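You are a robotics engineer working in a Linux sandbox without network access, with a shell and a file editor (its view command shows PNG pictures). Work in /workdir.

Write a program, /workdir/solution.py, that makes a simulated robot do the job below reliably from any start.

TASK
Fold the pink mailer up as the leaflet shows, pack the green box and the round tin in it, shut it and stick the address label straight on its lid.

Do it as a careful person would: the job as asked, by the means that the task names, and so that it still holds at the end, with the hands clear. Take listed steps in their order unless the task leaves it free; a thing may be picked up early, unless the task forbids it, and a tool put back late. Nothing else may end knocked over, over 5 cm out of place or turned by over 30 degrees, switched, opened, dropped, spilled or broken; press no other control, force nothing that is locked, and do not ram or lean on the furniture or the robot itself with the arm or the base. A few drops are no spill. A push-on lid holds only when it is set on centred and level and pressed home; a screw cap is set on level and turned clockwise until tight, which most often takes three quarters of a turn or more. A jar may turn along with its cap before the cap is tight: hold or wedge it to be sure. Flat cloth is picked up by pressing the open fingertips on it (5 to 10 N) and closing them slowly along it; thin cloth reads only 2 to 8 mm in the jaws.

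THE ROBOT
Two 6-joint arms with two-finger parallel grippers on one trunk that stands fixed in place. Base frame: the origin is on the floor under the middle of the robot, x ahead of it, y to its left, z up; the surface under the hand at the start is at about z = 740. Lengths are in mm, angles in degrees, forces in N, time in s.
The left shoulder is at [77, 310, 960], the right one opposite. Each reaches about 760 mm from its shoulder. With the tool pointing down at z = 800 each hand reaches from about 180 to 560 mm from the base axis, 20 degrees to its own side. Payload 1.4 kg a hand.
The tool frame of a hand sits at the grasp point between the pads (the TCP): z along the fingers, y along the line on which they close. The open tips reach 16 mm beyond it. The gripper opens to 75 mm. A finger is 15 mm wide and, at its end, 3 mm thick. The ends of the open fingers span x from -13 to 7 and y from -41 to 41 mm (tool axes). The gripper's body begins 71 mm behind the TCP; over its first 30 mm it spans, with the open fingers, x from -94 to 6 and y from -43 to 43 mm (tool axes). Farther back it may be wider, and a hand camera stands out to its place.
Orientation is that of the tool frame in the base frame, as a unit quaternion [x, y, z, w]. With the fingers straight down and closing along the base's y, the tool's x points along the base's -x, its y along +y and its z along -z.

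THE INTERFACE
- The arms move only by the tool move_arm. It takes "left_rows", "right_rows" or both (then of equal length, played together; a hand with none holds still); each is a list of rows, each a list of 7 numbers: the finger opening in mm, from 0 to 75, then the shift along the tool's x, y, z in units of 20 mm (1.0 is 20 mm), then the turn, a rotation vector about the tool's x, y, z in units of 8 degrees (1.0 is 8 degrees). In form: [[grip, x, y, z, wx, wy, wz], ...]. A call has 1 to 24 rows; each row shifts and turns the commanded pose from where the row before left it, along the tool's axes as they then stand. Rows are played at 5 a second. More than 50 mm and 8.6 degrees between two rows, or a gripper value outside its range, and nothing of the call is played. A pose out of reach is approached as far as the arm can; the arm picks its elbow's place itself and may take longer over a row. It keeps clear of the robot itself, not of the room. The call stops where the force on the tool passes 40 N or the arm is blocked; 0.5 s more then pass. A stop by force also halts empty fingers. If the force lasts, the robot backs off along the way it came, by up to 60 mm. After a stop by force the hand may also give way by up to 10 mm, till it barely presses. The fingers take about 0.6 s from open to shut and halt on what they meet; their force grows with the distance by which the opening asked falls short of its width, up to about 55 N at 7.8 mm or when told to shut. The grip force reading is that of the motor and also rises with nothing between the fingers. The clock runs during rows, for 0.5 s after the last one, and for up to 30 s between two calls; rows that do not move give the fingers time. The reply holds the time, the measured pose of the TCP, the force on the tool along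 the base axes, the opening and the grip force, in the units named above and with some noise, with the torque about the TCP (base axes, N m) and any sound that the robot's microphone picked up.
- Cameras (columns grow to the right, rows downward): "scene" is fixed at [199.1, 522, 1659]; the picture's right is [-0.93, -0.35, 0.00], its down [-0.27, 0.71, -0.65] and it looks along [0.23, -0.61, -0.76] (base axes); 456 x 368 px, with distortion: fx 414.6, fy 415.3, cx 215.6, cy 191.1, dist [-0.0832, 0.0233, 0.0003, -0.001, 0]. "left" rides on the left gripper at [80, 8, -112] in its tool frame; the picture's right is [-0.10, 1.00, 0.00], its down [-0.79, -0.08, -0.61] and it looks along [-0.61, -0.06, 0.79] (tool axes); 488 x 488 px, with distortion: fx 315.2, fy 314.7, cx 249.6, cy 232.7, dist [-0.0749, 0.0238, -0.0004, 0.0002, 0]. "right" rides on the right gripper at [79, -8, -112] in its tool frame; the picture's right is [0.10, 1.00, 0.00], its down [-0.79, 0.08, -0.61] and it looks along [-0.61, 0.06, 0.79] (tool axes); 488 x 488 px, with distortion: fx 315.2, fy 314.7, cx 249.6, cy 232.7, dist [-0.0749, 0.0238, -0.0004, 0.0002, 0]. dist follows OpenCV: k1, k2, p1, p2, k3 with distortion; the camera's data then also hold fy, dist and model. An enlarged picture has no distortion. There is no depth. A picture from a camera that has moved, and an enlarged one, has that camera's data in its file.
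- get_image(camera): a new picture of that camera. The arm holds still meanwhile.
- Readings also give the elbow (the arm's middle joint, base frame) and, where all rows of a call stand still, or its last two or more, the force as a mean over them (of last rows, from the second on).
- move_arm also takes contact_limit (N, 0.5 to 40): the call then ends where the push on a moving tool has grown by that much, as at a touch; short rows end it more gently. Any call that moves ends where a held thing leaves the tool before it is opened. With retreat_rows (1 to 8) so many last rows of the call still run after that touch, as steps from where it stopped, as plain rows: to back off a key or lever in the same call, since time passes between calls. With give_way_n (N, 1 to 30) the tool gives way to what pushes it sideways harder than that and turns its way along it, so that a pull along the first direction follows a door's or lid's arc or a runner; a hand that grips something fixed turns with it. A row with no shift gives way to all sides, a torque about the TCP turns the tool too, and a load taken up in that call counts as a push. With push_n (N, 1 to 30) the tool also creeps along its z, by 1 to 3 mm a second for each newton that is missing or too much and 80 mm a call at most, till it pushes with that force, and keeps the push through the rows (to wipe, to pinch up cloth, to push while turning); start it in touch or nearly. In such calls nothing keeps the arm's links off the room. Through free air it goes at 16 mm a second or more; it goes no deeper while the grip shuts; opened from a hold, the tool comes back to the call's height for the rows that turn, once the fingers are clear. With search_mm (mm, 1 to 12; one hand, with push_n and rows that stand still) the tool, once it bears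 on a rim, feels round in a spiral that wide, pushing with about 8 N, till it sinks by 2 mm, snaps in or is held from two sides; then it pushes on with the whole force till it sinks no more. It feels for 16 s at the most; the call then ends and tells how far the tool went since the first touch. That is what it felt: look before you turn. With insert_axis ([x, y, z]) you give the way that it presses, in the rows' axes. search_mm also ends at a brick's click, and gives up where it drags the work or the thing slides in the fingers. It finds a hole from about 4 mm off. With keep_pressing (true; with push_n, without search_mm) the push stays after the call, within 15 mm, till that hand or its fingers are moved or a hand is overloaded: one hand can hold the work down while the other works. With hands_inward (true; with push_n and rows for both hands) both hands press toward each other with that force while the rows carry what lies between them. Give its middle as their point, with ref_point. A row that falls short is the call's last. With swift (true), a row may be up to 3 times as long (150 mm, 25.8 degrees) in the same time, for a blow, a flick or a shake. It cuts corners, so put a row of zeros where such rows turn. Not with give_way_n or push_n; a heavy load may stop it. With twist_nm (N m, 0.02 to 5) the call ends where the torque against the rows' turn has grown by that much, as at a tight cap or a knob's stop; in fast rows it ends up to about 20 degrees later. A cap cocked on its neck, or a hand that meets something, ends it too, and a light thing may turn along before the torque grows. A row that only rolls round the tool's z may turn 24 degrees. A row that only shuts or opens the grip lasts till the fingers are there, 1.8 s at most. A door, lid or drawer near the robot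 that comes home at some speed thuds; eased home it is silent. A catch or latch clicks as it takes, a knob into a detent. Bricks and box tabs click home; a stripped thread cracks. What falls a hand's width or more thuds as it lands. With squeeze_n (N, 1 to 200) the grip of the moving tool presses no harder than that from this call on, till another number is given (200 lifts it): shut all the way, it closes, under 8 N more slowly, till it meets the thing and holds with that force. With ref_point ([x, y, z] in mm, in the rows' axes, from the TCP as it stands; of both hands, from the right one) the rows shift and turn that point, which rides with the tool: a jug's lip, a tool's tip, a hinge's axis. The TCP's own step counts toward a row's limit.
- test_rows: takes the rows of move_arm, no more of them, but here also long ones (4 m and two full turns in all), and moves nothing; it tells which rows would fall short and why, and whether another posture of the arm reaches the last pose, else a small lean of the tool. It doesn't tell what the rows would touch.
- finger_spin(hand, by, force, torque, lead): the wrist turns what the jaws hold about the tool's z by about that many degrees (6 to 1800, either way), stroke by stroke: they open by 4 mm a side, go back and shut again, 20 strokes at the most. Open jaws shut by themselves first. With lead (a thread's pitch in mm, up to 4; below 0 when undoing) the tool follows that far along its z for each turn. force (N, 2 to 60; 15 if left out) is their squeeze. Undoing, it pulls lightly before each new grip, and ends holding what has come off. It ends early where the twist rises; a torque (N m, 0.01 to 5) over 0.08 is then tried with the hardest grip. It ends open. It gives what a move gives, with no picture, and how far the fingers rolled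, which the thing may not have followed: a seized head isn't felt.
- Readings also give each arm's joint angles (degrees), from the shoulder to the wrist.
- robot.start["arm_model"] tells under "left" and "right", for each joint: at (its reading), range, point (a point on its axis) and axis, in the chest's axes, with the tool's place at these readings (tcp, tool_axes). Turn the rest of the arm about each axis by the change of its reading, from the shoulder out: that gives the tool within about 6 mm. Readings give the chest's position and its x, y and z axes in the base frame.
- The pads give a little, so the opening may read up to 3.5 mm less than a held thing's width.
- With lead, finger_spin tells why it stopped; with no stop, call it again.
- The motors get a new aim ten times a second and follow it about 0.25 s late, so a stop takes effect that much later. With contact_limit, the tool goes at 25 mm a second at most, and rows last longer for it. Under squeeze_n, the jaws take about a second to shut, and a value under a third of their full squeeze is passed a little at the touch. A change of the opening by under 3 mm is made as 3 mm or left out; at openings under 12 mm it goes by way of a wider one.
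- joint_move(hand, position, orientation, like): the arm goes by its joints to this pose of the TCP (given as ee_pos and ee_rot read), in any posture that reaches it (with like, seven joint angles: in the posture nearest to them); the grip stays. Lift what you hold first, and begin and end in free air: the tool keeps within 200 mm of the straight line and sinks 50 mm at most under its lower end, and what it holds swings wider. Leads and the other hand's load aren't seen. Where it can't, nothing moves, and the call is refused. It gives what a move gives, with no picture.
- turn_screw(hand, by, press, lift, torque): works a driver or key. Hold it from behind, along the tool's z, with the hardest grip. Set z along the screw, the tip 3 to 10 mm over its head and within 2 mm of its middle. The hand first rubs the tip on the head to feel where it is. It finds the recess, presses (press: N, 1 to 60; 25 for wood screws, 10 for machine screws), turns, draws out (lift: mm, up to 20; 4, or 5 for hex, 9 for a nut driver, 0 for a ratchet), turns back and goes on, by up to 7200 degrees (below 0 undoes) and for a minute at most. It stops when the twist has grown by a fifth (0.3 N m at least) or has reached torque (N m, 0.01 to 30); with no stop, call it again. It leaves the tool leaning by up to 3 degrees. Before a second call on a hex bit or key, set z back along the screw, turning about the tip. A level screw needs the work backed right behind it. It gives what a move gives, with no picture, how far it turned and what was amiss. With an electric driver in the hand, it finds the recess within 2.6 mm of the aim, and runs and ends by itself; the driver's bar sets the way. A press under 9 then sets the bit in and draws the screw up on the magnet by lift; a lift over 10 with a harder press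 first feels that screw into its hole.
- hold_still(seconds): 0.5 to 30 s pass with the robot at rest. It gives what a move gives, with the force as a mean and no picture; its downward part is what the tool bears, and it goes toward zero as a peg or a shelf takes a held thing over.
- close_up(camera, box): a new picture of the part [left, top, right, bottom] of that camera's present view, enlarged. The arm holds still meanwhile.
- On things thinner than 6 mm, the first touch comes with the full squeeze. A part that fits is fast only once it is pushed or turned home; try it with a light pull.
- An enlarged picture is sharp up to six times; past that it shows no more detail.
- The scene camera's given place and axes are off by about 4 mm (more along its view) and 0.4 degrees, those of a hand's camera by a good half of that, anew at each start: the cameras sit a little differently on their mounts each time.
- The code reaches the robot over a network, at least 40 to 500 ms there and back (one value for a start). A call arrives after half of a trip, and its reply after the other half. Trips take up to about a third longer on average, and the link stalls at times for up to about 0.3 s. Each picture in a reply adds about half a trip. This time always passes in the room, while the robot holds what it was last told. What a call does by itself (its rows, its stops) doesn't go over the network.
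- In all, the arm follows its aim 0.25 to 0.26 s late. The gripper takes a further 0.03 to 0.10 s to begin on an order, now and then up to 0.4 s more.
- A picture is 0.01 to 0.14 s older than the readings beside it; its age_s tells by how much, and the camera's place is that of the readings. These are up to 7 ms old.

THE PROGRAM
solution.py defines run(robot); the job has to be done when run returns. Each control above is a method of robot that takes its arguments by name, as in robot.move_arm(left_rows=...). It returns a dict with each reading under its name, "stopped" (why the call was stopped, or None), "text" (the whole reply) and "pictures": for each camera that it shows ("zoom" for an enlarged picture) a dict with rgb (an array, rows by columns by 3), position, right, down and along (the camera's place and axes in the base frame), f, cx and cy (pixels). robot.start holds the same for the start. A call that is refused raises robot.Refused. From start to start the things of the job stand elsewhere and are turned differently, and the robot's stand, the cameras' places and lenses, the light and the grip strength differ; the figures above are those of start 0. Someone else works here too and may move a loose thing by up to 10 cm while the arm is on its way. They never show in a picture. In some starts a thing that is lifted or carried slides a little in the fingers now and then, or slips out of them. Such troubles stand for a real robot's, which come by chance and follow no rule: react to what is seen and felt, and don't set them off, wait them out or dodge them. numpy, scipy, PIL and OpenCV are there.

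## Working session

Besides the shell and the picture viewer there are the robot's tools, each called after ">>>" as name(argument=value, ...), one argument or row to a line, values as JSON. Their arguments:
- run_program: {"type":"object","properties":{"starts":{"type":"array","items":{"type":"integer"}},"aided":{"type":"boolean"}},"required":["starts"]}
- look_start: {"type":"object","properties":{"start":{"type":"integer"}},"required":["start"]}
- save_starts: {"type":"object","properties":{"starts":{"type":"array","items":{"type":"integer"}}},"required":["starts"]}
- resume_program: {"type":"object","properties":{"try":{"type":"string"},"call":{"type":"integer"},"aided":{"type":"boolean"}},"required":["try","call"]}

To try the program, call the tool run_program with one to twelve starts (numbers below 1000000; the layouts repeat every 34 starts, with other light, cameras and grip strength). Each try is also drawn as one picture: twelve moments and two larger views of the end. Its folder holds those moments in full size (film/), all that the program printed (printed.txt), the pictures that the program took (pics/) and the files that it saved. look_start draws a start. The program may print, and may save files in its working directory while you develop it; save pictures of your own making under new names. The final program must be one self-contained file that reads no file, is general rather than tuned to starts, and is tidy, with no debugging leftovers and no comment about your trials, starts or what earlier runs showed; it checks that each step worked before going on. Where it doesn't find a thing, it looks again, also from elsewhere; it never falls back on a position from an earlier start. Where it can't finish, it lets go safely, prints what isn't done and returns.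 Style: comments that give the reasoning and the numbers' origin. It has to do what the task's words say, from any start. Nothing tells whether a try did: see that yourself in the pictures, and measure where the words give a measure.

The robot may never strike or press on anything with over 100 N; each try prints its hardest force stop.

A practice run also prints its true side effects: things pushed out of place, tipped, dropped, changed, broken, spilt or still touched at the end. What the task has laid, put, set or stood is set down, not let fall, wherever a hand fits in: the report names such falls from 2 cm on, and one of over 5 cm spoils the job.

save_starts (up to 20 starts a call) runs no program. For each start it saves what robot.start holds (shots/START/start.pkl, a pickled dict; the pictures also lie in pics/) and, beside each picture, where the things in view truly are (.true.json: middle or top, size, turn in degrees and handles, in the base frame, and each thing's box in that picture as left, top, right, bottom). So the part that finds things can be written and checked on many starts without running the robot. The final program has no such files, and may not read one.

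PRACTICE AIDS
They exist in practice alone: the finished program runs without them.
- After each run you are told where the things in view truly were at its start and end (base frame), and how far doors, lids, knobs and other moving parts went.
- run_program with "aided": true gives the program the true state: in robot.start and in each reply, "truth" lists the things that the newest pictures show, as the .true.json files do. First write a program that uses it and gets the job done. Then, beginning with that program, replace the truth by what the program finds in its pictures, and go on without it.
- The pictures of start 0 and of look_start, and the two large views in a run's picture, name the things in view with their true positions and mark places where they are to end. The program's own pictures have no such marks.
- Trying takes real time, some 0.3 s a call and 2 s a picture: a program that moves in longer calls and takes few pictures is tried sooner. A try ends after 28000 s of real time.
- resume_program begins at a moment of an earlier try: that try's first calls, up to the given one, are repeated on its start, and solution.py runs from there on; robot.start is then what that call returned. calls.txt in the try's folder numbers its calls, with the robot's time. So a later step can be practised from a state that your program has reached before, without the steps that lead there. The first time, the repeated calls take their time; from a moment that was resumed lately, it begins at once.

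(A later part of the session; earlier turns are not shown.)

```bash
cd /workdir && cat src/b_shape.py src/c_model.py
```

```text
def hand_spheres(opening):
    """The gripper as spheres (x, y, z, radius) in tool axes, from its given size and its outline."""
    out = []
    for z, back, thick in ((12, -7, 3), (4, -14, 4), (-6, -23, 5.5), (-18, -33, 8), (-30, -44, 12),
                           (-43, -58, 17), (-57, -90, 23)):
        r = max(thick / 2, 2.5)
        for x in np.linspace(6 - r, back + r, int((6 - back) / max(1.6 * r, 9)) + 1):
            out += [(x, s * (opening + thick) / 2, z, r) for s in (-1, 1)]
    out += [(x, y, -77, 11) for x in np.linspace(-84, -4, 5) for y in np.linspace(-33, 33, 4)]
    out += [(-44, 0, z, 30) for z in (-105, -130, -155, -180)] + [(-84, 0, -97, 15)]
    out += [(x, 0, -122, 7) for x in (0, 15, 30, 45, 60)] + [(88, 0, -120, 17)]
    return np.array(out, float)


SHUT, SPREADING = hand_spheres(0), hand_spheres(1) - hand_spheres(0)


def hand_at(p, R, opening):
    spheres = SHUT + np.multiply.outer(opening, SPREADING)
    centres = spheres[..., :3] @ inverse(R) + p[..., None, :]
    return np.concatenate([centres, np.broadcast_to(SHUT[:, 3:], centres.shape[:-1] + (1,))], -1)


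def links_at(p, R, P, A):
    """Spheres of the wrist's motors and the forearm, from what Arm.chain gives."""
    elbow, knuckle, axis = P[..., 2, :], P[..., 3, :], A[..., 3, :]
    wrist = p + R @ vec(-44, 0, -167)
    out, ridge = unit(P[..., 4, :] - wrist), unit(cross(knuckle - elbow, axis))
    spheres = [(wrist + out * d, 34) for d in (50, 68)] + [(knuckle + axis * d, 34) for d in (-12, 12)]
    spheres += [((wrist + out * 55) * (1 - f) + (knuckle + out * 25) * f, 26) for f in (0.5, 0.9)]
    spheres += [((elbow + ridge * 45) * (1 - f) + knuckle * f, 36) for f in np.linspace(0.1, 0.85, 6)]
    return np.stack([np.concatenate([c, np.full(c.shape[:-1] + (1,), r)], -1) for c, r in spheres], -2)


def arm_at(chain, opening):
    return np.concatenate([hand_at(chain[0], chain[1], opening), links_at(*chain)], -2)


def sphere_gap(a, b):
    return (norm(a[..., :, None, :3] - b[:, :3]) - a[..., :, None, 3] - b[:, 3]).min((-1, -2))


def corner_gap(beyond, spheres):
    """Least gap of spheres whose middles lie so far beyond each face of a square-edged body."""
    return (norm(np.maximum(beyond, 0)) + np.minimum(beyond.max(-1), 0) - spheres[..., 3]).min(-1)


def stand_gap(spheres):
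    """Gap to the robot's own stand: solid for x < 155 and z < 852, as test_rows reports it."""
    return corner_gap(spheres[..., [0, 2]] - [155, 852], spheres)


class Block:
    """A level box: its middle, the bearing of its first side, and its size."""

    def __init__(self, centre, yaw, size):
        self.centre, self.yaw, self.size = np.array(centre, float), yaw, np.array(size, float)

    def at(self, *offset):
        return self.centre + rz(self.yaw) @ offset

    def gap(self, spheres):
        return corner_gap(np.abs((spheres[..., :3] - self.centre) @ rz(self.yaw)) - self.size / 2, spheres)


# ---------------------------------------------------------------------------- the mailer
# Its own axes: u runs towards the lid, v to the left, z up, from the table under the base's middle.

CARD = 2.8  # thickness of the board


class Panel:
    """A convex piece of the flat blank, hinged to its parent along a line through `hinge`."""

    def __init__(self, parent, hinge, out, outline):
        self.parent, self.hinge, self.out = parent, vec(*hinge, CARD / 2), vec(*out, 0)
        self.axis = cross(self.out, UP)
        corners = np.c_[outline, np.full(len(outline), CARD / 2)]
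        if cross(corners, np.roll(corners, -1, 0))[:, 2].sum() < 0:
            corners = corners[::-1]
        sides = np.roll(corners, -1, 0) - corners
        self.corners, self.normals = corners, unit(cross(sides, UP))
        self.offsets = (corners * self.normals).sum(1)
        steps = [(k, (np.arange(n) + 0.5) / n) for k, n in enumerate(np.round(norm(sides) / 6).astype(int)) if n]
        self.rim = np.vstack([corners[k] + np.outer(f, sides[k]) for k, f in steps])
        self.rim_normals = np.vstack([np.tile(self.normals[k], (len(f), 1)) for k, f in steps])
        face = grid(np.arange(-108, 270, 18), np.arange(-207, 210, 18), [CARD / 2])
        self.face = face[self.beside(face) < -2]

    def beside(self, points):
        """How far points of the flat blank lie outside this panel."""
        return (points @ self.normals.T - self.offsets).max(-1)


def blank():
    """The panels, measured on pictures of the flat blank."""
    def both(half):
        return half + [(u, -v) for u, v in half[::-1]]

    rounding = [(250 + 18.5 * cosd(a), 54 + 18.5 * sind(a)) for a in np.linspace(90, 0, 5)]
    panels = {
        "base": Panel(None, (0, 0), (1, 0), both([(-54, 88.3), (54, 88.3)])),
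        "front": Panel("base", (-54, 0), (-1, 0), both([(-111.5, 85.3), (-54, 85.3)])),
        "back": Panel("base", (54, 0), (1, 0), both([(54, 85.3), (111.8, 85.3)])),
        "lid": Panel("back", (112, 0), (1, 0), both([(112, 77.5), (216, 77.5)])),
        "tuck": Panel("lid", (216, 0), (1, 0), both([(216, 72.5)] + rounding)),
    }
    ear = [(57, 85.3), (57, 131), (61, 135), (94.5, 135), (108.5, 110.3), (110.3, 85.3)]
    wing = [(114, 77.5), (119, 92), (126, 102), (136, 110.5), (159, 126), (193, 126), (209, 77.5)]
    for side, s in SIGN.items():
        for name, parent, crease, outline in (
                ("front ear", "front", 85, [(-u, v) for u, v in ear]),
                ("back ear", "back", 85, ear),
                ("wing", "lid", 77, wing),
                ("outer", "base", 88.3, [(-55.5, 88.3), (-55.5, 146.3), (55.5, 146.3), (55.5, 88.3)]),
                ("top", side + " outer", 146.3, [(-51.2, 146.3), (-51, 153.1), (51, 153.1), (51.2, 146.3)]),
                ("inner", side + " top", 153.1, [(-51, 153.1), (-48.4, 209.4), (48.4, 209.4), (51, 153.1)])):
            panels[f"{side} {name}"] = Panel(parent, (0, s * crease), (0, s), [(u, s * v) for u, v in outline])
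    for name, panel in panels.items():
        # A rim point is on a cut edge unless the panel's parent or child goes on from there.
        kin = [p for n, p in panels.items() if n == panel.parent or p.parent == name]
        panel.cut = np.min([p.beside(panel.rim + panel.rim_normals) for p in kin], 0) > 0
        panel.line = [name] + (panels[panel.parent].line if panel.parent else [])
    return panels


PANELS = blank()


class Mailer:
    """Where the mailer's base lies, and how far each crease is folded (degrees from flat)."""

    def __init__(self, origin, R, folds=None):
        self.origin, self.R = np.array(origin, float), R
        self.folds = {name: 0.0 for name in PANELS} | (folds or {})
        self.yaw = atand(R[1, 0], R[0, 0])
        # For each panel (R, t), which take a point of the flat blank to where it now is.
        self.frames = {}
        creases = turn([panel.axis * self.folds[name] for name, panel in PANELS.items()])
        for (name, panel), crease in zip(PANELS.items(), creases):
            Q, t = self.frames.get(panel.parent, (R, self.origin))
            self.frames[name] = Q @ crease, t + (Q - Q @ crease) @ panel.hinge

    def folded(self, folds):
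        return Mailer(self.origin, self.R, self.folds | folds)

    def placed(self, x, y, yaw):
        return Mailer((x, y, TABLE), rz(yaw), self.folds)

    @property
    def place(self):
        return vec(*self.origin[:2], self.yaw)

    def at(self, *point):
        return self.origin + self.R @ point

    def points(self, kind):
        """All the panels' rim or face points."""
        return np.vstack([getattr(PANELS[name], kind) @ R.T + t for name, (R, t) in self.frames.items()])

    def gap(self, spheres):
        gaps = []
        for name, (R, t) in self.frames.items():
            p = (spheres[..., :3] - t) @ R
            gaps.append(np.hypot(np.maximum(PANELS[name].beside(p), 0), p[..., 2] - CARD / 2) - spheres[..., 3])
        return np.min(gaps, 0).min(-1) - CARD / 2

    def hits(self, eye, points):
        """For each panel and point: how far before the point the ray from the eye meets the panel
        (below 0: behind the point; NaN: it misses)."""
        out = []
        for name, (R, t) in self.frames.items():
            start, way = (eye - t) @ R, (points - eye) @ R
            share = (CARD / 2 + np.sign(start[2]) * CARD / 2 - start[2]) / (way[:, 2] + 1e-9)
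            inside = (PANELS[name].beside(start + share[:, None] * way) < 0) & (share > 0)
            out.append(np.where(inside, (1 - share) * norm(way), np.nan))
        return np.array(out)

    def edges(self, eye):
        """Where pink ends, seen from the eye: along the silhouette, and on both sides of a cut edge,
        whose flutes are cream. Gives points, ways out of the pink, and each one's panel number."""
        rim, out, face, cut, owner = (np.concatenate(part) for part in zip(*[
            (p.rim @ R.T + t, p.rim_normals @ R.T, np.tile(R[:, 2], (len(p.rim), 1)), p.cut, np.full(len(p.rim), k))
            for k, (p, (R, t)) in enumerate(zip(PANELS.values(), self.frames.values()))]))
        sight = unit(eye - rim)
        facing = (face * sight).sum(1)
        near = rim + face * np.sign(facing)[:, None] * CARD / 2
        far = 2 * rim - near
        across = unit(cross(cross(face, out), sight))
        across *= np.sign((across * out).sum(1))[:, None]
        others = np.arange(len(PANELS))[:, None] != owner
        shown = ~((self.hits(eye, near) > 2) & others).any(0) & (np.abs(facing) > 0.2)
        cream = cut & ((out * sight).sum(1) > 0.45)
        beyond = np.where(others, self.hits(eye, np.where(cream[:, None], far, near) + 2.5 * across), np.nan)
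        backed, covered = np.isfinite(beyond).any(0), (beyond > -2.5).any(0)
        first, second = shown & (cream | ~backed) & ~covered, shown & cream & backed & ~covered
        return (np.vstack([near[first], far[second]]), np.vstack([across[first], -across[second]]),
                np.r_[owner[first], owner[second]])
```

```bash
cd /workdir && cat src/d_see.py tmp/load.py
```

```text
# ---------------------------------------------------------------------------- seeing

def sample(image, pixels, outside=0.0):
    return map_coordinates(image, np.moveaxis(pixels[..., ::-1], -1, 0), order=1, cval=outside)


class View:
    """A picture, the place of its camera, and the robot's spheres that may hide things in it."""

    def __init__(self, picture, robot):
        self.rgb = np.asarray(picture["rgb"])
        self.eye = np.array(picture["position"], float)
        self.R = Rotation.from_matrix(np.array([picture[k] for k in ("right", "down", "along")]).T).as_matrix()
        self.focal = vec(picture["f"], picture.get("fy", picture["f"]))
        self.middle = vec(picture["cx"], picture["cy"])
        self.dist = np.array(picture.get("dist", np.zeros(5)), float)
        self.robot = robot
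        # Red plus blue over green tells the board from the table, the wall and white paper
        # in any light: it reads 0.19 to 0.35 on the board and under 0.06 on those.
        r, g, b = cv2.split(cv2.GaussianBlur(self.rgb.astype(np.float32), (0, 0), 0.7))
        self.tint = r + b - 2 * g
        self.pink = (self.tint > 0.115 * (r + g)) & (r - g > 16) & (b > 0.8 * g)
        self.border = None

    def project(self, points):
        d = (points - self.eye) @ self.R
        xy = (d[..., :2] / np.maximum(d[..., 2:], 1e-3)).clip(-1.5, 1.5)
        k1, k2, p1, p2, _ = self.dist
        r2 = (xy ** 2).sum(-1, keepdims=True)
        xy = xy * (1 + k1 * r2 + k2 * r2 ** 2 + 2 * (xy @ [p2, p1])[..., None]) + r2 * [p2, p1]
        return xy * self.focal + self.middle

    def onto(self, pixels, z):
        """The points at height z that these pixels show."""
        xy = cv2.undistortPoints(((pixels - self.middle) / self.focal).reshape(-1, 1, 2), np.eye(3), self.dist)
        rays = np.c_[xy[:, 0], np.ones(len(xy))] @ self.R.T
        return self.eye + rays * (z - self.eye[2]) / np.minimum(rays[:, 2:], -1e-3)

    def within(self, pixels):
        return ((pixels > 3) & (pixels < np.array(self.rgb.shape[1::-1]) - 4)).all(-1)

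    def sees(self, points, margin=5):
        """Which points are in the picture, and not behind the robot or within margin of its outline."""
        rays, centres = points - self.eye, self.robot[:, :3] - self.eye
        along = unit(rays) @ centres.T
        near = (centres ** 2).sum(1) - along ** 2 < (self.robot[:, 3] + margin * np.minimum(along / 200, 1)) ** 2
        return self.within(self.project(points)) & ~(near & (along > 25) & (along < norm(rays)[:, None] + 5)).any(1)

    def contour(self):
        """The border of the pink, to a part of a pixel: points and ways out of it."""
        if self.border is None:
            mask = self.pink.astype(np.uint8)
            pixels = np.argwhere(mask > cv2.erode(mask, cv2.getStructuringElement(cv2.MORPH_CROSS, (3, 3))))[:, ::-1]
            soft = cv2.GaussianBlur(mask.astype(np.float32), (0, 0), 1.3)
            ways = -unit(np.stack([cv2.Sobel(soft, -1, *d)[pixels[:, 1], pixels[:, 0]] for d in ((1, 0), (0, 1))], -1))
            steps = np.arange(-2.5, 3.6, 0.5)
            profile = sample(self.tint, pixels[:, None] + steps[:, None] * ways[:, None])
            fall = profile[:, :-2] - profile[:, 2:]
            weight = np.maximum(fall - 0.5 * fall.max(1, keepdims=True), 1e-6)
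            points = pixels + (weight @ steps[1:-1] / weight.sum(1))[:, None] * ways
            self.border = np.vstack([points, [-1e3, -1e3]]), np.vstack([ways, [1, 0]])
        return self.border


def search(views, mailer, places):
    """Of these places (x, y, yaw), the one where the most of the mailer falls on pink."""
    local = (mailer.points("face") - mailer.origin) @ mailer.R
    points = local @ inverse(rz(places[:, 2])) + np.c_[places[:, :2], np.full(len(places), mailer.origin[2])][:, None]
    score = np.zeros(len(places))
    for view in views:
        # A miss counts double, unless the robot may be in the way there.
        value = np.where(view.pink, 1, -2).astype(np.int8)
        hidden = np.zeros(value.shape, np.uint8)
        for pixel, depth, radius in zip(view.project(view.robot[:, :3]), (view.robot[:, :3] - view.eye) @ view.R[:, 2], view.robot[:, 3]):
            if depth > 25:
                cv2.circle(hidden, pixel.astype(int).tolist(), int(view.focal[0] * (radius + 4) / depth), 1, -1)
        value = np.pad(np.where((hidden > 0) & ~view.pink, 0, value), 1)
        pixels = (view.project(points) + 1.5).clip(0, np.array(value.shape[::-1]) - 1).astype(int)
        score += value[pixels[..., 1], pixels[..., 0]].sum(1)
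    return mailer.placed(*places[score.argmax()])


def around(place, reach, step, swing, turn_step):
    shifts = np.arange(-reach, reach + 0.1, step)
    return place + grid(shifts, shifts, np.arange(-swing, swing + 0.1, turn_step))


def fit(views, guess, loose=None, free=(8, 8, 0.3, 0.1, 0.1, 4), gates=(12, 9, 6, 4, 3, 2, 1.5)):
    """Moves the model until its edges lie on those in the pictures. `free` is how far the guess may
    be off (shift, then turn, along x, y, z), `loose` the same for named creases; edges are matched
    within the gates (mm). The result has `support`, the share of its visible edges that was found,
    `found`, their number, and `doubt`, the covariance of the pose and those creases."""
    loose = loose or {}
    prior = 1 / np.r_[free, list(loose.values())] ** 2
    moves = np.array([[name in panel.line for name in loose] for panel in PANELS.values()]).reshape(len(PANELS), -1)
    x, mailer = np.zeros(len(prior)), guess
    for gate in gates:
        normal, pull, misses = np.diag(prior), -prior * x, []
        for view in views:
            points, ways, owner = mailer.edges(view.eye)
            keep = view.sees(points)
            points, ways, owner = points[keep], ways[keep], owner[keep]
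            pixels = view.project(points)
            step = view.project(points + ways) - pixels
            scale, (border, border_ways) = norm(step), view.contour()
            # Nearest in place and direction: a quarter turn counts like twice the gate.
            weight = 1.4 * gate * (np.median(scale) if len(scale) else 1)
            far, nearest = cKDTree(np.c_[border, weight * border_ways]).query(np.c_[pixels, weight * unit(step)])
            slope = np.stack([((view.project(points + d) - pixels) * border_ways[nearest]).sum(1) for d in np.eye(3)], -1)
            slope = np.maximum((slope * ways).sum(1), 0.3 * scale)
            miss = ((border[nearest] - pixels) * border_ways[nearest]).sum(1) / slope
            miss = np.where(far < 1.6 * gate * scale + 1.5, miss, 99)
            columns = [ways, np.radians(cross(points - mailer.origin, ways))]
            for k, name in enumerate(loose):
                R, t = mailer.frames[name]
                lever = cross(points - R @ PANELS[name].hinge - t, ways) @ (R @ PANELS[name].axis)
                columns.append(np.radians(lever * moves[owner, k])[:, None])
            J = np.hstack(columns)
            trust = np.maximum(1 - (miss / (1.6 * gate)) ** 2, 0) ** 2 / (0.7 + gate / 4) ** 2
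            normal, pull = normal + (J.T * trust) @ J, pull + J.T @ (trust * miss)
            misses.append(miss)
        x = x + np.linalg.solve(normal, pull)
        mailer = Mailer(guess.origin + x[:3], turn(x[3:6]) @ guess.R,
                        guess.folds | {name: guess.folds[name] + d for name, d in zip(loose, x[6:])})
    misses = np.abs(np.concatenate(misses))
    mailer.found = (misses < 1.6).sum()
    mailer.support, mailer.doubt = mailer.found / max(len(misses), 1), np.linalg.inv(normal)
    return mailer
import glob,pickle,time,json,sys
for _f in sorted(glob.glob('/workdir/src/[a-y]_*.py')): exec(compile(open(_f).read(),_f,'exec'))
np.set_printoptions(precision=2,suppress=True,linewidth=220)
def truth0(n):
    T={}
    for cc in ['scene','left','right']:
        for t in json.load(open(f'/workdir/shots/{n%34}/pics/000_{cc}.true.json'))['things']: T[t['name']]=t
    return T
def draw(view,m,size=None):
    im=view.rgb[...,::-1].copy(); S=2; im=cv2.resize(im,None,fx=S,fy=S,interpolation=cv2.INTER_CUBIC)
    for p in view.contour()[0]: 
        x,y=np.round((p+.5)*S-.5).astype(int)
        if 0<=y<im.shape[0] and 0<=x<im.shape[1]: im[y,x]=(0,255,255)
    if m is not None:
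        P,W,_=m.edges(view.eye); k=view.sees(P)
        for p,kk in zip(view.project(P),k): cv2.circle(im,np.round((p+.5)*S-.5).astype(int).tolist(),2,(0,160,0) if kk else (255,0,0),-1)
    return im if size is None else cv2.resize(im,(size,size*im.shape[0]//im.shape[1]),interpolation=cv2.INTER_AREA)
def sheet(ims,cols,out='/workdir/tmp/a.png'):
    H=max(i.shape[0] for i in ims); W=max(i.shape[1] for i in ims)
    ims=[cv2.copyMakeBorder(i,0,H-i.shape[0],0,W-i.shape[1],0) for i in ims]; ims+=[ims[0]*0]*(-len(ims)%cols)
    cv2.imwrite(out,np.vstack([np.hstack(ims[i:i+cols]) for i in range(0,len(ims),cols)]))
def label(im,t): cv2.putText(im,str(t),(4,18),0,.6,(0,0,0),4); cv2.putText(im,str(t),(4,18),0,.6,(0,255,255),1); return im
```

```bash
cd /workdir && cat dev/b_move.py dev/h_fold.py
```

```text
# Joint stiffness (N m per radian), from the joints' lag under a measured push.
STIFFNESS = vec(80, 80, 80, 10, 10, 10)


def tip_of(p, R):
    return p + TIP * R[:, 2]


class At:
    """A point of a hand's way: the middle between the fingertips, the tool's axes, the opening
    and the force that the fingertips are to exert. Axes and opening stay if left out."""

    def __init__(self, tip, R=None, grip=None, push=(0, 0, 0), twist=(0, 0, 0)):
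        self.tip, self.R, self.grip = np.array(tip, float), R, grip
        self.push, self.twist = np.array(push, float), np.array(twist, float)


class Hands:
    """Moves both hands in true (calibrated) coordinates."""

    def __init__(self, robot):
        self.robot = robot
        self.reply = robot.start
        self.arm = {s: Arm(robot.start, s) for s in SIDES}
        self.aim = {s: self.joints(s) for s in SIDES}  # the joint angles last commanded
        self.goal = {s: At(*self.pose(s), self.width(s)) for s in SIDES}  # what they stand for

    def joints(self, side):
        return np.array(self.reply[side + "_joint angles"])[Arm.USED]

    def pose(self, side):
        p, R = self.arm[side].real(self.joints(side))[:2]
        return tip_of(p, R), R

    def force(self, side):
        return np.array(self.reply[side + "_contact_force"], float)

    def width(self, side):
        return float(self.reply[side + "_width"])

    def anchor(self, side):
        """Rows are steps from the last command, which is unknown at first and after a stop;
        a joint move to where the hand stands makes it known again."""
        q = self.joints(side)
        p, R = self.arm[side].chain(q)[:2]
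        self.aim[side], self.goal[side] = q, At(*self.pose(side), self.goal[side].grip)
        try:
            self.reply = self.robot.joint_move(hand=side, position=p.tolist(),
                                               orientation=Rotation.from_matrix(R).as_quat().tolist(),
                                               like=np.insert(q, 2, 0.0).tolist())
        except self.robot.Refused:  # a stop has set the command to the measured pose anyway
            pass

    def track(self, side, way, speed):
        """One (command, joints at rest, way point) for each row along a list of At."""
        arm, here, out = self.arm[side], self.goal[side], []
        q = self.aim[side]
        for goal in way:
            R = here.R if goal.R is None else goal.R
            grip = here.grip if goal.grip is None else goal.grip
            # A newton moves the command by up to 7 mm, so the push is ramped as well.
            steps = max(np.linalg.norm(goal.tip - here.tip) / (0.2 * speed), 1,
                        np.linalg.norm(turn_of(here.R.T @ R)) / 7, np.linalg.norm(goal.push - here.push) / 2.5)
            n = int(np.ceil(steps - 1e-3))
            for f in np.arange(1, n + 1) / n:
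                at = At(*blend((here.tip, here.R), (goal.tip, R), f), here.grip + (grip - here.grip) * f,
                        here.push + (goal.push - here.push) * f, here.twist + (goal.twist - here.twist) * f)
                q, margin = arm.solve(at.tip - TIP * at.R[:, 2], at.R, q)
                if margin < 0.5:
                    raise Failed(f"the {side} arm cannot reach {np.round(at.tip)} ({np.round(q)})")
                P, A = arm.real(q)[2:]
                lead = np.degrees((cross(A, at.tip - P) @ at.push + A @ at.twist) / 1000 / STIFFNESS)
                out.append((q + lead, q, at))
            here = at
        return out

    def play(self, tracks, **options):
        """Plays the tracks of one or both hands together. Returns why it was stopped, or None."""
        length = max(len(t) for t in tracks.values())
        tracks = {s: t + [t[-1]] * (length - len(t)) for s, t in tracks.items()}
        for first in range(0, length, 24):
            rows = {}
            for side, track in tracks.items():
                p0, R0 = self.arm[side].chain(self.aim[side])[:2]
                rows[side + "_rows"] = []
                for aim, _, at in track[first:first + 24]:
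                    p, R = self.arm[side].chain(aim)[:2]
                    rows[side + "_rows"].append([float(at.grip), *(R0.T @ (p - p0) / 20), *(turn_of(R0.T @ R) / 8)])
                    p0, R0 = p, R
                self.aim[side], self.goal[side] = aim, at
            # Swift rows may be longer, which a push's ramp on top of a full step needs.
            swift = any(np.linalg.norm(r[1:4]) > 2.45 or np.linalg.norm(r[4:]) > 1.06 for t in rows.values() for r in t)
            self.reply = self.robot.move_arm(**rows, **options, **({"swift": True} if swift else {}))
            self.trace(tracks)
            why = self.reply["stopped"] or ("out of reach" if "out of reach" in self.reply["text"] else None)
            if why:
                for side in SIDES:  # a stop resets the commands of both hands
                    self.anchor(side)
                return why
        return None

    def move(self, speed=120, options=None, **ways):
        return self.play({s: self.track(s, w, speed) for s, w in ways.items()}, **(options or {}))

    def trace(self, sides):
        pass


def held(az, pitch=0.0, lean=0.0):
    """A hand's orientation in the mailer's axes: its camera's side faces the bearing az, its top
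    is tipped by pitch towards that side, and the whole leans by lean towards az + 90."""
    return rz(az) @ rx(-lean) @ ry(pitch) @ DOWN @ rz(180)


class Job:
    chunk = 99

    def __init__(self, hands, mailer):
        self.hands, self.mailer = hands, mailer

    def at(self, point, R=None, grip=None, push=(0, 0, 0), twist=(0, 0, 0)):
        """A way point given in the mailer's axes."""
        M = self.mailer.R
        return At(self.mailer.at(*point), None if R is None else M @ R, grip, M @ push, M @ twist)

    def pinch(self, side, panel, edge, bearing, az, pitch, lean=48, press=16, squeeze=5, shove=3, dwell=0):
        """Starts a crease with one hand. One fingertip presses the board inside the crease, the other
        squeezes the panel's edge (at `edge`, from the bearing `bearing`), and the hand leans over the
        first fingertip, so that friction lifts the edge. Tells whether the edge stayed in the jaws."""
        hands = self.hands
        hinge, out = PANELS[panel][1:3]
        axis, across = cross(out, UP), vec(cosd(bearing), sind(bearing), 0)
        start = self.mailer.folds[panel]
        if "top" in panel:
            start += self.mailer.folds[panel.replace("top", "inner")]
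            hinge = hinge + 3.4 * out

        def rim(angle):
            return hinge + turn(axis * angle) @ (vec(*edge, CARD / 2) - hinge)

        inner = vec(*rim(start)[:2], CARD) - 74.5 * across
        x = cross(UP, across)
        x *= np.sign(x @ [cosd(az), sind(az), 0])
        level = held(np.degrees(np.arctan2(x[1], x[0])), pitch)
        upright = turn(axis * -2) @ level
        above = rim(start)[2] - 0.3  # how far up the outer finger the edge lies
        middle = inner + 37.5 * across - [0, 0, 4]
        land = middle + 5 * across
        hands.move(**{side: [self.at(land + [0, 0, above + 30], turn(axis * -3) @ level, 75), self.at(land + [0, 0, 12])]},
                   options=dict(squeeze_n=200))
        slide = self.at(middle, push=-7 * across - 5 * UP)
        hold = -press * UP - shove * across
        down = self.at(middle, upright, 75, hold, cross(-25 * across, -press * UP))
        hands.move(**{side: [self.at(land - [0, 0, 2]), self.at(land, push=-5 * UP), slide, slide]}, speed=40)
        hands.move(**{side: [down]})
        hands.move(**{side: [At(down.tip, down.R, 45, down.push, down.twist)] * 2}, options=dict(squeeze_n=squeeze))
        way = []
        for angle in np.arange(start + 2, 135, 4.0):
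            span = rim(angle) - inner
            flat = np.hypot(span @ out, span[2])
            tilt = np.degrees(np.arctan2(span[2], span @ out) - np.arcsin((above - 1.2) / flat))
            if tilt > lean:
                break
            Q = turn(axis * tilt)
            width = span @ (Q @ across)
            middle = inner + Q @ across * width / 2
            lift = 2 * turn(axis * angle) @ UP
            way.append(self.at(middle - [0, 0, 2], Q @ upright, 30, hold, cross(inner - middle, hold) + cross(span, lift)))
        hands.move(**{side: way + [way[-1]] * int(5 * dwell)}, speed=40)
        self.note()
        caught = hands.width(side) > width - 14
        # Lean back the same way and let the card spring back between the fingers.
        width = hands.goal[side].grip = hands.width(side)
        back = [At(w.tip, w.R, width + (75 - width) * f, w.push, w.twist) for w, f in zip(way[::-2], np.linspace(0, 1, len(way[::-2])))]
        hands.move(**{side: back + [down, self.at(land + [0, 0, 6]), self.at((*land[:2], 60))]}, options=dict(squeeze_n=200))
        return caught

    def on_lid(self, back, lid, grip, out=0.0, push=(0, 0, 0)):
        """The left hand astride the lid, 72 mm above its crease, when the back wall and the lid
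        stand at these angles to the table; drawn back along its fingers by `out`."""
        R = held(90, 45, lid - 90)
        point = vec(54 + 58 * cosd(back) + 72 * cosd(lid), 45, 1.4 + 58 * sind(back) + 72 * sind(lid))
        return self.at(point - out * R[:, 2], R, grip, push)

    def on_front(self, angle, grip, press=0.0, v=-40, pitch=25):
        """The right hand's fingertips 14 mm above the front crease, the wall at this angle."""
        return self.at((-54 - 14 * cosd(angle), v, 1.4 + 14 * sind(angle)), held(-90, pitch, angle - 90), grip, (0, 0, -press))

    def note(self):
        pass

    def hold_base(self, side, u, v, pitch=15, press=22, grip=75):
        R = held(90 if side == "left" else -90, pitch)
        return [self.at((u, v, 60), R, grip), self.at((u, v, 12))], [self.at((u, v, -3)), self.at((u, v, -2), push=(0, 0, -press))]
```

```bash
cd /workdir && cat tmp/lib.py
```

```text
def w_(a): return vec(cosd(a), 0, sind(a))
def lid(j,B,L,g,v=62,push=(0,0,0),off=0,plane=None,shift=(0,0,0),out=0,M=0):
    R=held(90,45,(L if plane is None else plane)-90); n=vec(sind(L),0,-cosd(L))
    c=vec(54,v,1.4)+58*w_(B); tip=c+62*w_(L)+n*off
    return j.at(tip+shift-out*R[:,2],R,g,push,cross(vec(54,20,0)-tip,push)+vec(0,-M,0))
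def wait(h,t):
    if not DRY: h.reply=h.robot.hold_still(seconds=t)
def fr(j,th,s,lean,g,N,v=-35,gap=0,p=35):
    R=held(-90,p,lean); up=vec(sind(lean),0,cosd(lean)); y=vec(cosd(lean),0,-sind(lean))
    H=vec(-54,v,1.4); w=vec(-cosd(th),0,sind(th)); n=vec(sind(th),0,cosd(th))
    tip=H+57.5*w-1.4*n-s*up if th<90+lean else H+(57.5-s)*w-1.4*n
    d=unit(y+np.clip((n@up)/(n@y),-.8,.8)*up); push=N*d/(d@n)
    return j.at(tip+y*(g/2-gap),R,g,push,cross(-y*g/2,push))
def ear(j,side,wall,e,F,gap=0,r=38,pitch=48,hz=10):
    s=1 if side=='left' else -1; k=1 if wall=='back' else -1; th=j.mailer.folds[wall]
    w=vec(k*cosd(th),0,sind(th)); n=vec(-k*sind(th),0,cosd(th)); v=vec(0,s,0)
    d=v*cosd(e)+n*sind(e); m=-v*sind(e)+n*cosd(e)
    c=vec(54*k,85*s,1.4)+hz*w+r*d
    lean=np.interp(e,[0,70],[5 if k<0 else -5,0])*k*-s
    off=1.4+gap+np.interp(e,[0,45,90],[2.5,5,5])
    return j.at(c-m*off,held(90*s,pitch,lean),0,F*m*[1,1,0])
def carry(j,to,yaw=0,side='right',v=-30):
    h=j.hands; R=held(-90 if side=='right' else 90,15)
    h.move(**{side:[j.at((-58,v,85),R,30),j.at((-57,v,22))]}); h.move(**{side:[j.at((-54,v,22),grip=20)]+[j.at((-54,v,22),grip=0)]*2})
    return lambda: (setattr(j,'mailer',Mailer(vec(*to,740),rz(yaw),j.mailer.folds)), h.move(**{side:[j.at((-54,v,23),R,0)]*3},speed=80), h.move(**{side:[j.at((-54,v,22),R,30),j.at((-57,v,85))]}))
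def unhold(j,side):
    h=j.hands; p,R=h.pose(side); h.move(**{side:[At(p+[0,0,3]),At(p-25*R[:,2]+[0,0,10]),At(p-110*R[:,2]+[0,0,20])]})
def hold(j,side,u=0,v=55,pitch=35,grip=60):
    h=j.hands; s=1 if side=='left' else -1; R=held(90*s,pitch); a,b=j.hold_base(side,u,v*s,pitch=pitch,grip=grip)
    h.move(**{side:[j.at(vec(u,v*s,20)-100*R[:,2],R,grip),j.at((u,v*s,14))]}); h.move(**{side:b},speed=40)
def earg(j,e,g,th=85,r=30,hz=22,F=0,out=0,side='right'):
    s=1 if side=='left' else -1
    Q=ry(th-90); d=vec(sind(e),s*cosd(e),0); m=vec(cosd(e),-s*sind(e),0)
    return j.at(vec(-54,85*s,1.4)+Q@(r*d+[0,0,hz+out]),Q@held(-s*(90+e),18),g,F*Q@m)
def jaw(j,side,v,z,lean,g,u=0,pitch=5,F=(0,0),az=180):
    """outer fingertip at (v,z); lean outward"""
    s=1 if side=='left' else -1; y=vec(0,-s*cosd(lean),sind(lean))
    return j.at(vec(u,s*v,z)+y*g/2,rx(-s*lean)@held(180+s*(180-az),pitch),g,(0,-s*F[0],F[1]))
def onwall(j,side,th=88,g=0,v=58,hz=20,pitch=38,press=0,out=0):
    s=1 if side=='left' else -1; R=ry(th-90)@held(90*s,pitch)
    return j.at(vec(-54,v*s,1.4)+ry(th-90)@[0,0,hz]-out*R[:,2],R,g,(0,0,-press))
def grab(j,side,th=88,**k):
    h=j.hands; h.move(**{side:[onwall(j,side,84,30,out=75,**k),onwall(j,side,84,30,**k)]})
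    h.move(**{side:[onwall(j,side,84,20,**k),onwall(j,side,84,0,**k),onwall(j,side,th,0,press=5,**k)]},options=dict(squeeze_n=200))
def oninner(j,side,o,ti,g,r=30,u=-15,pitch=4,F=(0,0),out=0,off=0,t=0):
    s=1 if side=='left' else -1; d=lambda a: vec(0,s*cosd(a),sind(a)); al=o+ti
    p=vec(u,s*88.3,1.4)+58*d(o)+6.8*d(o+t)+(r+out)*d(al)+off*d(al+90)
    return j.at(p,rx(-s*(90-al))@held(180,pitch),g,(0,-s*F[0],F[1]))
def one(j,side,wall,pitch,hz,top=140,hold=6):
    h=j.hands; s=1 if side=='left' else -1; n=f'{side} {wall} ear'; E=lambda e,F,gap=0: ear(j,side,wall,e,F,gap=gap,pitch=pitch,hz=hz)
    e0=j.mailer.folds[n]; w=E(e0,0,gap=11); out=j.mailer.R@vec(0,35*s,25)
    h.move(**{side:[At(w.tip+out+[0,0,50],w.R,0),At(w.tip+out),w]}); j.note()
    for es in ((e0+5,15,30,45),(60,75,90,105,120,top)):
        h.move(**{side:[E(e,np.interp(e,[0,40,135],[0.5,1.5,2])) for e in es]},speed=60); j.note(**{n:es[-1]})
    wait(h,hold)
    h.move(**{side:[E(e,0) for e in (120,100,80,65)]+[j.at((0,140*s,45)),j.at((-20,150*s,100))]},speed=80); expect(j,**{n:85}); j.look()
def shift(j,d):
    j.mailer=Mailer(j.mailer.origin+d,j.mailer.R,j.mailer.folds); FRAME[0]=j.mailer.origin
def Mh(j,z,g,f=0,u=20,p=36): return j.at((u,85,z),held(180,p),g,(0,0,-f))
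def place(j,side,xy,yaw,lift=2,**G):
    h=j.hands; m=j.mailer; j.mailer=Mailer(vec(*xy,740+lift),rz(yaw),m.folds)
    h.move(**{side:[onwall(j,side,88,0,**G)]*3},speed=80)
    j.mailer=Mailer(vec(*xy,740),rz(yaw),m.folds); FRAME[:]=j.mailer.origin,j.mailer.R
    h.move(**{side:[onwall(j,side,88,0,press=5,**G)]})
def under(j,side,o,s=24,lean=None,g=56,F=1.5,u=-22,pitch=None,az=180):
    pitch=np.interp(o,[20,70],[15,24]) if pitch is None else pitch
    lean=np.interp(o,[20,90],[48,30]) if lean is None else lean
    v,z=88.3+121*cosd(o)+1.4*sind(o),1.4+121*sind(o)-1.4*cosd(o); a=max(o,90-lean)
    return jaw(j,side,v-s*cosd(a),z-s*sind(a),lean,g,u=u,pitch=pitch,F=(F*sind(o),F*cosd(o)),az=az)
def tgrip(j,side,o,t,g,F=0,rho=2.5,out=0,u=-24,pitch=17):
    return oninner(j,side,o,t,g,r=rho-6.8,u=u,pitch=pitch,F=(-F*sind(o),-F*cosd(o)),out=out,t=t)
def upper(j,side,v,z,lean,g,F=(0,0),u=-16,pitch=21):
    return jaw(j,side,v+g*cosd(lean),z-g*sind(lean),lean,g,u=u,pitch=pitch,F=F)
def corner(j,side,o,s,lean,g,F=0,gap=0,u=-22,pitch=16):
    v,z=88.3+58*cosd(o)+(1.4+gap)*sind(o),1.4+58*sind(o)-(1.4+gap)*cosd(o); a=max(o,90-lean)
    return jaw(j,side,v-s*cosd(a),z-s*sind(a),lean,g,u=u,pitch=pitch,F=(F*sind(o),F*cosd(o)))
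def side_roll(j,s,holder):
    h=j.hands; k=1 if s=='left' else -1; mv=lambda way,**kw: h.move(**{s:way},**kw); n=lambda o,t=0,i=0: {s+'_outer':o,s+'_top':t,s+'_inner':i}
    G=lambda *a,**kw: tgrip(j,s,*a,**kw); C=lambda *a,**kw: corner(j,s,*a,**kw)
    S=lambda v,z,lean,g,F=(0,0),u=-16,pitch=21: jaw(j,s,v,z,lean,g,u=u,pitch=pitch,F=F)
    w=under(j,s,11,F=0); out=j.mailer.R@vec(0,38*k,4)
    h.move(**{s:[At(w.tip+out+[0,0,70],w.R,56),At(w.tip+out)],('right' if k>0 else 'left'):[holder(1)]}); mv([w],speed=60); j.note()
    h.move(**{('right' if k>0 else 'left'):[holder(0)]},speed=50); j.note(**n(11))
    mv([under(j,s,o,g=44,pitch=16,lean=46) for o in (20,32,44)]+[C(45,-2,45,40,1.5)],speed=80); j.note(**n(45))
    mv([G(45,0,0)]*4,options=dict(squeeze_n=30)); j.note()
    mv([G(38,30,0,3),G(28,70,0,4),G(50,40,0,-1),G(70,20,0,-2,pitch=19),G(90,0,0,-3,pitch=19)],speed=70); j.note(**n(90))
    mv([G(70,15,0),G(50,28,0),G(50,28,30),G(50,28,30,out=75)],options=dict(squeeze_n=200)); expect(j,**n(46,30)); j.look()
    P=dict(u=-22,pitch=16)
    mv([S(205,80,35,50,**P),S(195,34,45,50,**P),S(150,28,46,50,**P),C(44,15,46,50,1),C(60,12,46,50,2),C(75,11,44,50,2.5,pitch=19),C(90,10,38,48,3,u=-16,pitch=21)],speed=80); j.note(**n(90,60))
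    mv([S(90,45,20,44,(2,-2)),S(90,36,8,44,(1,-2)),S(90,26,0,37,(0,-1.5)),S(90,14,0,32)],speed=50); j.note(**n(90,90,60))
    R=held(180,20); A=lambda z,g,f=0: j.at((-14,85*k,z),R,g,(0,0,-f))
    mv([S(90,14,0,20),S(90,15,0,10),A(16,0),A(16,0)],options=dict(squeeze_n=50)); j.note(**n(90,70,110))
    mv([A(16,22),A(28,22)]); mv([A(28,0)]*5,options=dict(squeeze_n=6))
    mv([A(22,0,12)]*2,speed=30); j.note(**n(90,85,95))
    mv([A(22,26),j.at((-20,85*k,90))],options=dict(squeeze_n=200)); j.look()
W_=dict(v=45,pitch=42,hz=36)
def letgo(j,side,**k):
    s=1 if side=='left' else -1
    return [onwall(j,side,88,30,**k),onwall(j,side,88,30,out=80,**k),j.at((-30,190*s,150))]
def lifted(j,side,dz,**k):
    m=j.mailer; j.mailer=Mailer(m.origin+[0,0,dz],m.R,m.folds); up=onwall(j,side,88,0,**k); j.mailer=m; return up
def flap_up(j,s,o_):
    h=j.hands; k=1 if s=='left' else -1; mv=lambda way,**kw: h.move(**{s:way},**kw); n=lambda o,t=0,i=0: {s+'_outer':o,s+'_top':t,s+'_inner':i}
    G=lambda *a,**kw: tgrip(j,s,*a,**kw); C=lambda *a,**kw: corner(j,s,*a,**kw)
    w=under(j,s,11,F=0); out=j.mailer.R@vec(0,38*k,4)
    h.move(**{s:[At(w.tip+out+[0,0,70],w.R,56),At(w.tip+out)],o_:[lifted(j,o_,33,**W_)]}); mv([w],speed=60); j.note()
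    h.move(**{o_:[onwall(j,o_,88,0,**W_),onwall(j,o_,88,0,press=5,**W_)]},speed=50); j.note(**n(11))
    mv([under(j,s,o,g=44,pitch=16,lean=46) for o in (20,32,44)]+[C(45,-2,45,40,1.5)],speed=80); j.note(**n(45))
    mv([G(45,0,0)]*4,options=dict(squeeze_n=30)); j.note()
    mv([G(38,30,0,3),G(28,70,0,4),G(50,40,0,-1),G(70,20,0,-2,pitch=19),G(90,0,0,-3,pitch=19)],speed=70); j.note(**n(90))
    mv([G(70,15,0),G(50,28,0),G(50,28,30),G(50,28,30,out=75)],options=dict(squeeze_n=200)); expect(j,**n(46,30)); j.look()
def roll(j,s):
    h=j.hands; k=1 if s=='left' else -1; mv=lambda way,**kw: h.move(**{s:way},**kw); n=lambda o,t=0,i=0: {s+'_outer':o,s+'_top':t,s+'_inner':i}
    C=lambda *a,**kw: corner(j,s,*a,**kw)
    S=lambda v,z,lean,g,F=(0,0),u=-16,pitch=21: jaw(j,s,v,z,lean,g,u=u,pitch=pitch,F=F)
    P=dict(u=-22,pitch=16); U=lambda *a: upper(j,s,*a,**P)
    mv([U(178,120,35,10),U(180,92,42,20),U(160,66,46,40),S(153,28,46,50,**P),C(44,15,46,50,1),C(60,12,46,50,2),C(75,11,44,50,2.5,pitch=19),C(90,10,38,48,3,u=-16,pitch=21)],speed=80); j.note(**n(90,60))
    mv([S(90,45,20,44,(2,-2)),S(90,36,8,44,(1,-2)),S(90,26,0,37,(0,-1.5)),S(90,14,0,32)],speed=50); j.note(**n(90,90,60))
    R=held(180,20); A=lambda z,g,f=0: j.at((-14,85*k,z),R,g,(0,0,-f))
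    mv([S(90,14,0,20),S(90,15,0,10),A(16,0),A(16,0)],options=dict(squeeze_n=50)); j.note(**n(90,70,110))
    mv([A(16,22),A(26,22)]); mv([A(26,0)]*5,options=dict(squeeze_n=6))
    mv([A(21,0,12)]*2,speed=30); j.note(**n(90,85,95))
    mv([A(21,26),j.at((-20,85*k,90))],options=dict(squeeze_n=200)); j.look()
def take_lid(j):
    h=j.hands; B=j.mailer.folds['back']
    h.move(left=[lid(j,B,B,60,plane=88,shift=(8,0,0),out=80),lid(j,B,B,60,plane=88,shift=(8,0,0))])
    h.move(left=[lid(j,B+6,B+6,30,plane=84),lid(j,B+14,B+14,0),lid(j,B+14,B+14,0)],options=dict(squeeze_n=200)); j.note()
    h.move(left=[lid(j,92,92,0,push=(0,0,-7))],speed=50); expect(j,back=90); j.look()
def ontuck(j,side,tau,g,lam=0,v=40,b=14,pitch=35,push=0,fwd=0,out=0,M=0):
    s=1 if side=='left' else -1; d=lambda a: vec(-sind(a),0,cosd(a))
    ridge=vec(54,v*s,59.4)+104*d(lam); R=ry(-(lam+tau))@held(90*s,pitch); tip=ridge+b*d(lam+tau)
    F=-push*d(lam)+fwd*d(lam+90)
    return j.at(tip-out*R[:,2],R,g,F,cross(ridge-tip,F)+vec(0,-M,0))
def wing(j,side,e,F,gap=0,r=38,pitch=60,hz=55):
    s=1 if side=='left' else -1
    n=vec(-1,0,0); v=vec(0,s,0); d=v*cosd(e)+n*sind(e); m=-v*sind(e)+n*cosd(e)
    c=vec(54,77*s,59.4+hz)+r*d
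    off=1.4+gap+np.interp(e,[0,45,90],[2.5,5,5])
    return j.at(c-m*off,held(90*s,pitch,0),0,F*m)
def fold_wing(j,side,top,hold=3):
    h=j.hands; s=1 if side=='left' else -1; n=f'{side} wing'; E=lambda e,F,gap=0: wing(j,side,e,F,gap=gap)
    w=E(0,0,gap=12); out=j.mailer.R@vec(0,30*s,15)
    h.move(**{side:[At(w.tip+out+[0,0,30],w.R,0),At(w.tip+out),w]}); j.note()
    for es in ((5,15,30,45),(60,75,90,105,top)):
        h.move(**{side:[E(e,np.interp(e,[0,20,135],[0.5,2.5,3])) for e in es]},speed=60); j.note(**{n:es[-1]})
    wait(h,hold)
    h.move(**{side:[E(e,0) for e in (100,80,65)]+[j.at((0,150*s,120)),j.at((-20,190*s,150))]},speed=80); expect(j,**{n:70}); j.look()
def pack(j,box=(502,187,43),tin=(325,218)):
    h=j.hands; R=rz(box[2]-90)@held(90); p=vec(*box[:2],744)
    h.move(left=[At(p+[0,0,110],R,70),At(p+[0,0,30]),At(p)]); h.move(left=[At(p,R,0)]*5,options=dict(squeeze_n=15))
    h.move(left=[At(p+[0,0,100]),j.at((-10,60,110),held(90,0,6)),j.at((-6,0,100))]); h.move(left=[j.at((0,0,30)),j.at((2,0,8))],speed=80); j.note()
    h.move(left=[j.at((2,0,8),grip=52)]*3+[j.at((0,0,32)),j.at((-2,0,32),grip=0),j.at((-28,0,32),held(90)),j.at((-28,0,10))],options=dict(squeeze_n=200)); j.note()
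    h.move(left=[j.at((5,0,10),held(90,0,8),push=(2,0,0))],speed=60); j.note()
    R=held(180,20); p=vec(*tin,744)
    h.move(left=[j.at((-10,0,12)),j.at((-10,0,100)),At(p+[0,0,100],R,70),At(p+[0,0,30]),At(p)]); h.move(left=[At(p,R,0)]*5,options=dict(squeeze_n=15))
    h.move(left=[At(p+[0,0,100]),j.at((-18,0,100),R)]); h.move(left=[j.at((-18,0,30)),j.at((-18,0,6))],speed=80); j.note()
    h.move(left=[j.at((-18,0,6),grip=60)]*3+[j.at((-18,0,100)),j.at((-30,150,160))],options=dict(squeeze_n=200)); j.look()
def d_(a): return vec(-sind(a),0,cosd(a))
def presser(j,side,lam,tau,lean,g,N,Ml=0,b=37,v=20,pitch=15,gap=0):
    s=1 if side=='left' else -1; th=lam+tau; y=d_(90+lean)
    c=vec(54,v*s,59.4)+104*d_(lam)+b*d_(th)+(1.4+gap)*d_(th-90)
    T_=(Ml-N*(b+104*cosd(tau)))/(104*sind(tau)) if N else 0; F=N*d_(th+90)+T_*d_(th)
    return j.at(c+y*g/2,ry(-lean)@held(90*s,pitch),g,F,cross(-y*g/2,F))
def ridge(j,side,lam,tau,lean,V=0,b=38,v=20,pitch=10,dg=0,up=0):
    s=1 if side=='left' else -1; th=lam+tau; y=d_(90+lean); n=d_(lam-90)
    f=b*d_(th)+1.4*d_(th-90); g=(f@n-1.4)/(y@n)
    return j.at(vec(54,v*s,59.4+up)+104*d_(lam)+f-y*g/2,ry(-lean)@held(90*s,pitch),min(75,g+dg),(0,0,-V))
def sidegrip(j,side,tau,g,lam=0,v=46,b=26,push=0,fwd=0,out=0,M=0,pitch=90,yaw=0):
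    s=1 if side=='left' else -1
    ridge=vec(54,v*s,59.4)+104*d_(lam); R=rz(s*yaw)@ry(-(lam+tau))@held(90*s,pitch); tip=ridge+b*d_(lam+tau)
    F=-push*d_(lam)+fwd*d_(lam+90)
    return j.at(tip-out*R[:,2],R,g,F,cross(ridge-tip,F)+vec(0,-M,0))
def edgegrip(j,side,lam,th,lean,g=None,depth=6,v=26,pitch=35,push=0,fwd=0,M=0,out=0):
    s=1 if side=='left' else -1; y=d_(90+lean); w=52.5*cosd(th-90-lean)
    ridge=vec(54,v*s,59.4)+104*d_(lam); tip=ridge+y*w/2-d_(lean)*(depth-out)
    F=-push*d_(lam)+fwd*d_(lam+90)
    return j.at(tip,ry(-lean)@held(90*s,pitch),w+16 if g is None else g,F,cross(ridge-tip,F)+vec(0,-M,0))
def vee(j,side,lam,tau,lean,g,V=0,b=38,v=26,pitch=30,up=0):
    s=1 if side=='left' else -1; th=lam+tau; y=d_(90+lean)
    return j.at(vec(54,v*s,59.4+up)+104*d_(lam)+b*d_(th)+1.4*d_(th-90)-y*g/2,ry(-lean)@held(90*s,pitch),g,(0,0,-V))
def vee2(j,side,lam,tau,lean,g=None,Mt=0,Ml=0,share=0,b=36,v=26,pitch=15,up=0):
    """share: 0 = finger A alone carries the tuck's moment, 1 = the squeeze does"""
    s=1 if side=='left' else -1; th=lam+tau; y=d_(90+lean); n=d_(lam-90)
    f=b*d_(th)+1.4*d_(th-90)
    if g is None: g=(f@n-1.4)/(y@n)
    N=Mt/b; T_=(Ml-N*(b+104*cosd(tau)))/(104*sind(tau)); F=(N*d_(th+90)+T_*d_(th))*(1-share)
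    c=vec(54,v*s,59.4+up)+104*d_(lam)+f; mid=c-y*g/2
    V=vec(0,0,-Ml/max(54-mid[0],40))*share
    return j.at(mid,ry(-lean)@held(90*s,pitch),g,F+V,cross(y*g/2,F))
def onlid(j,side,lam,r,lean,g,N,v=26,pitch=15,gap=0):
    """rear finger presses the lid at r from its hinge"""
    s=1 if side=='left' else -1; y=d_(90+lean); F=N*d_(lam+90)
    c=vec(54,v*s,59.4)+r*d_(lam)+(1.4+gap)*d_(lam-90)
    return j.at(c+y*g/2,ry(-lean)@held(90*s,pitch),g,F,cross(-y*g/2,F))
def zoom(j,p,half,tag=''):
    if not DRY: shot(j.hands,vec(*p),half,tag=tag)
def LB(c,yaw,s,z,lean,g,F=(0,0,0),pitch=0):
    M=rz(yaw); return At(vec(*c)+M@vec(s-40,0,z),M@ry(-lean)@held(-90,pitch),g,M@vec(*F))
```

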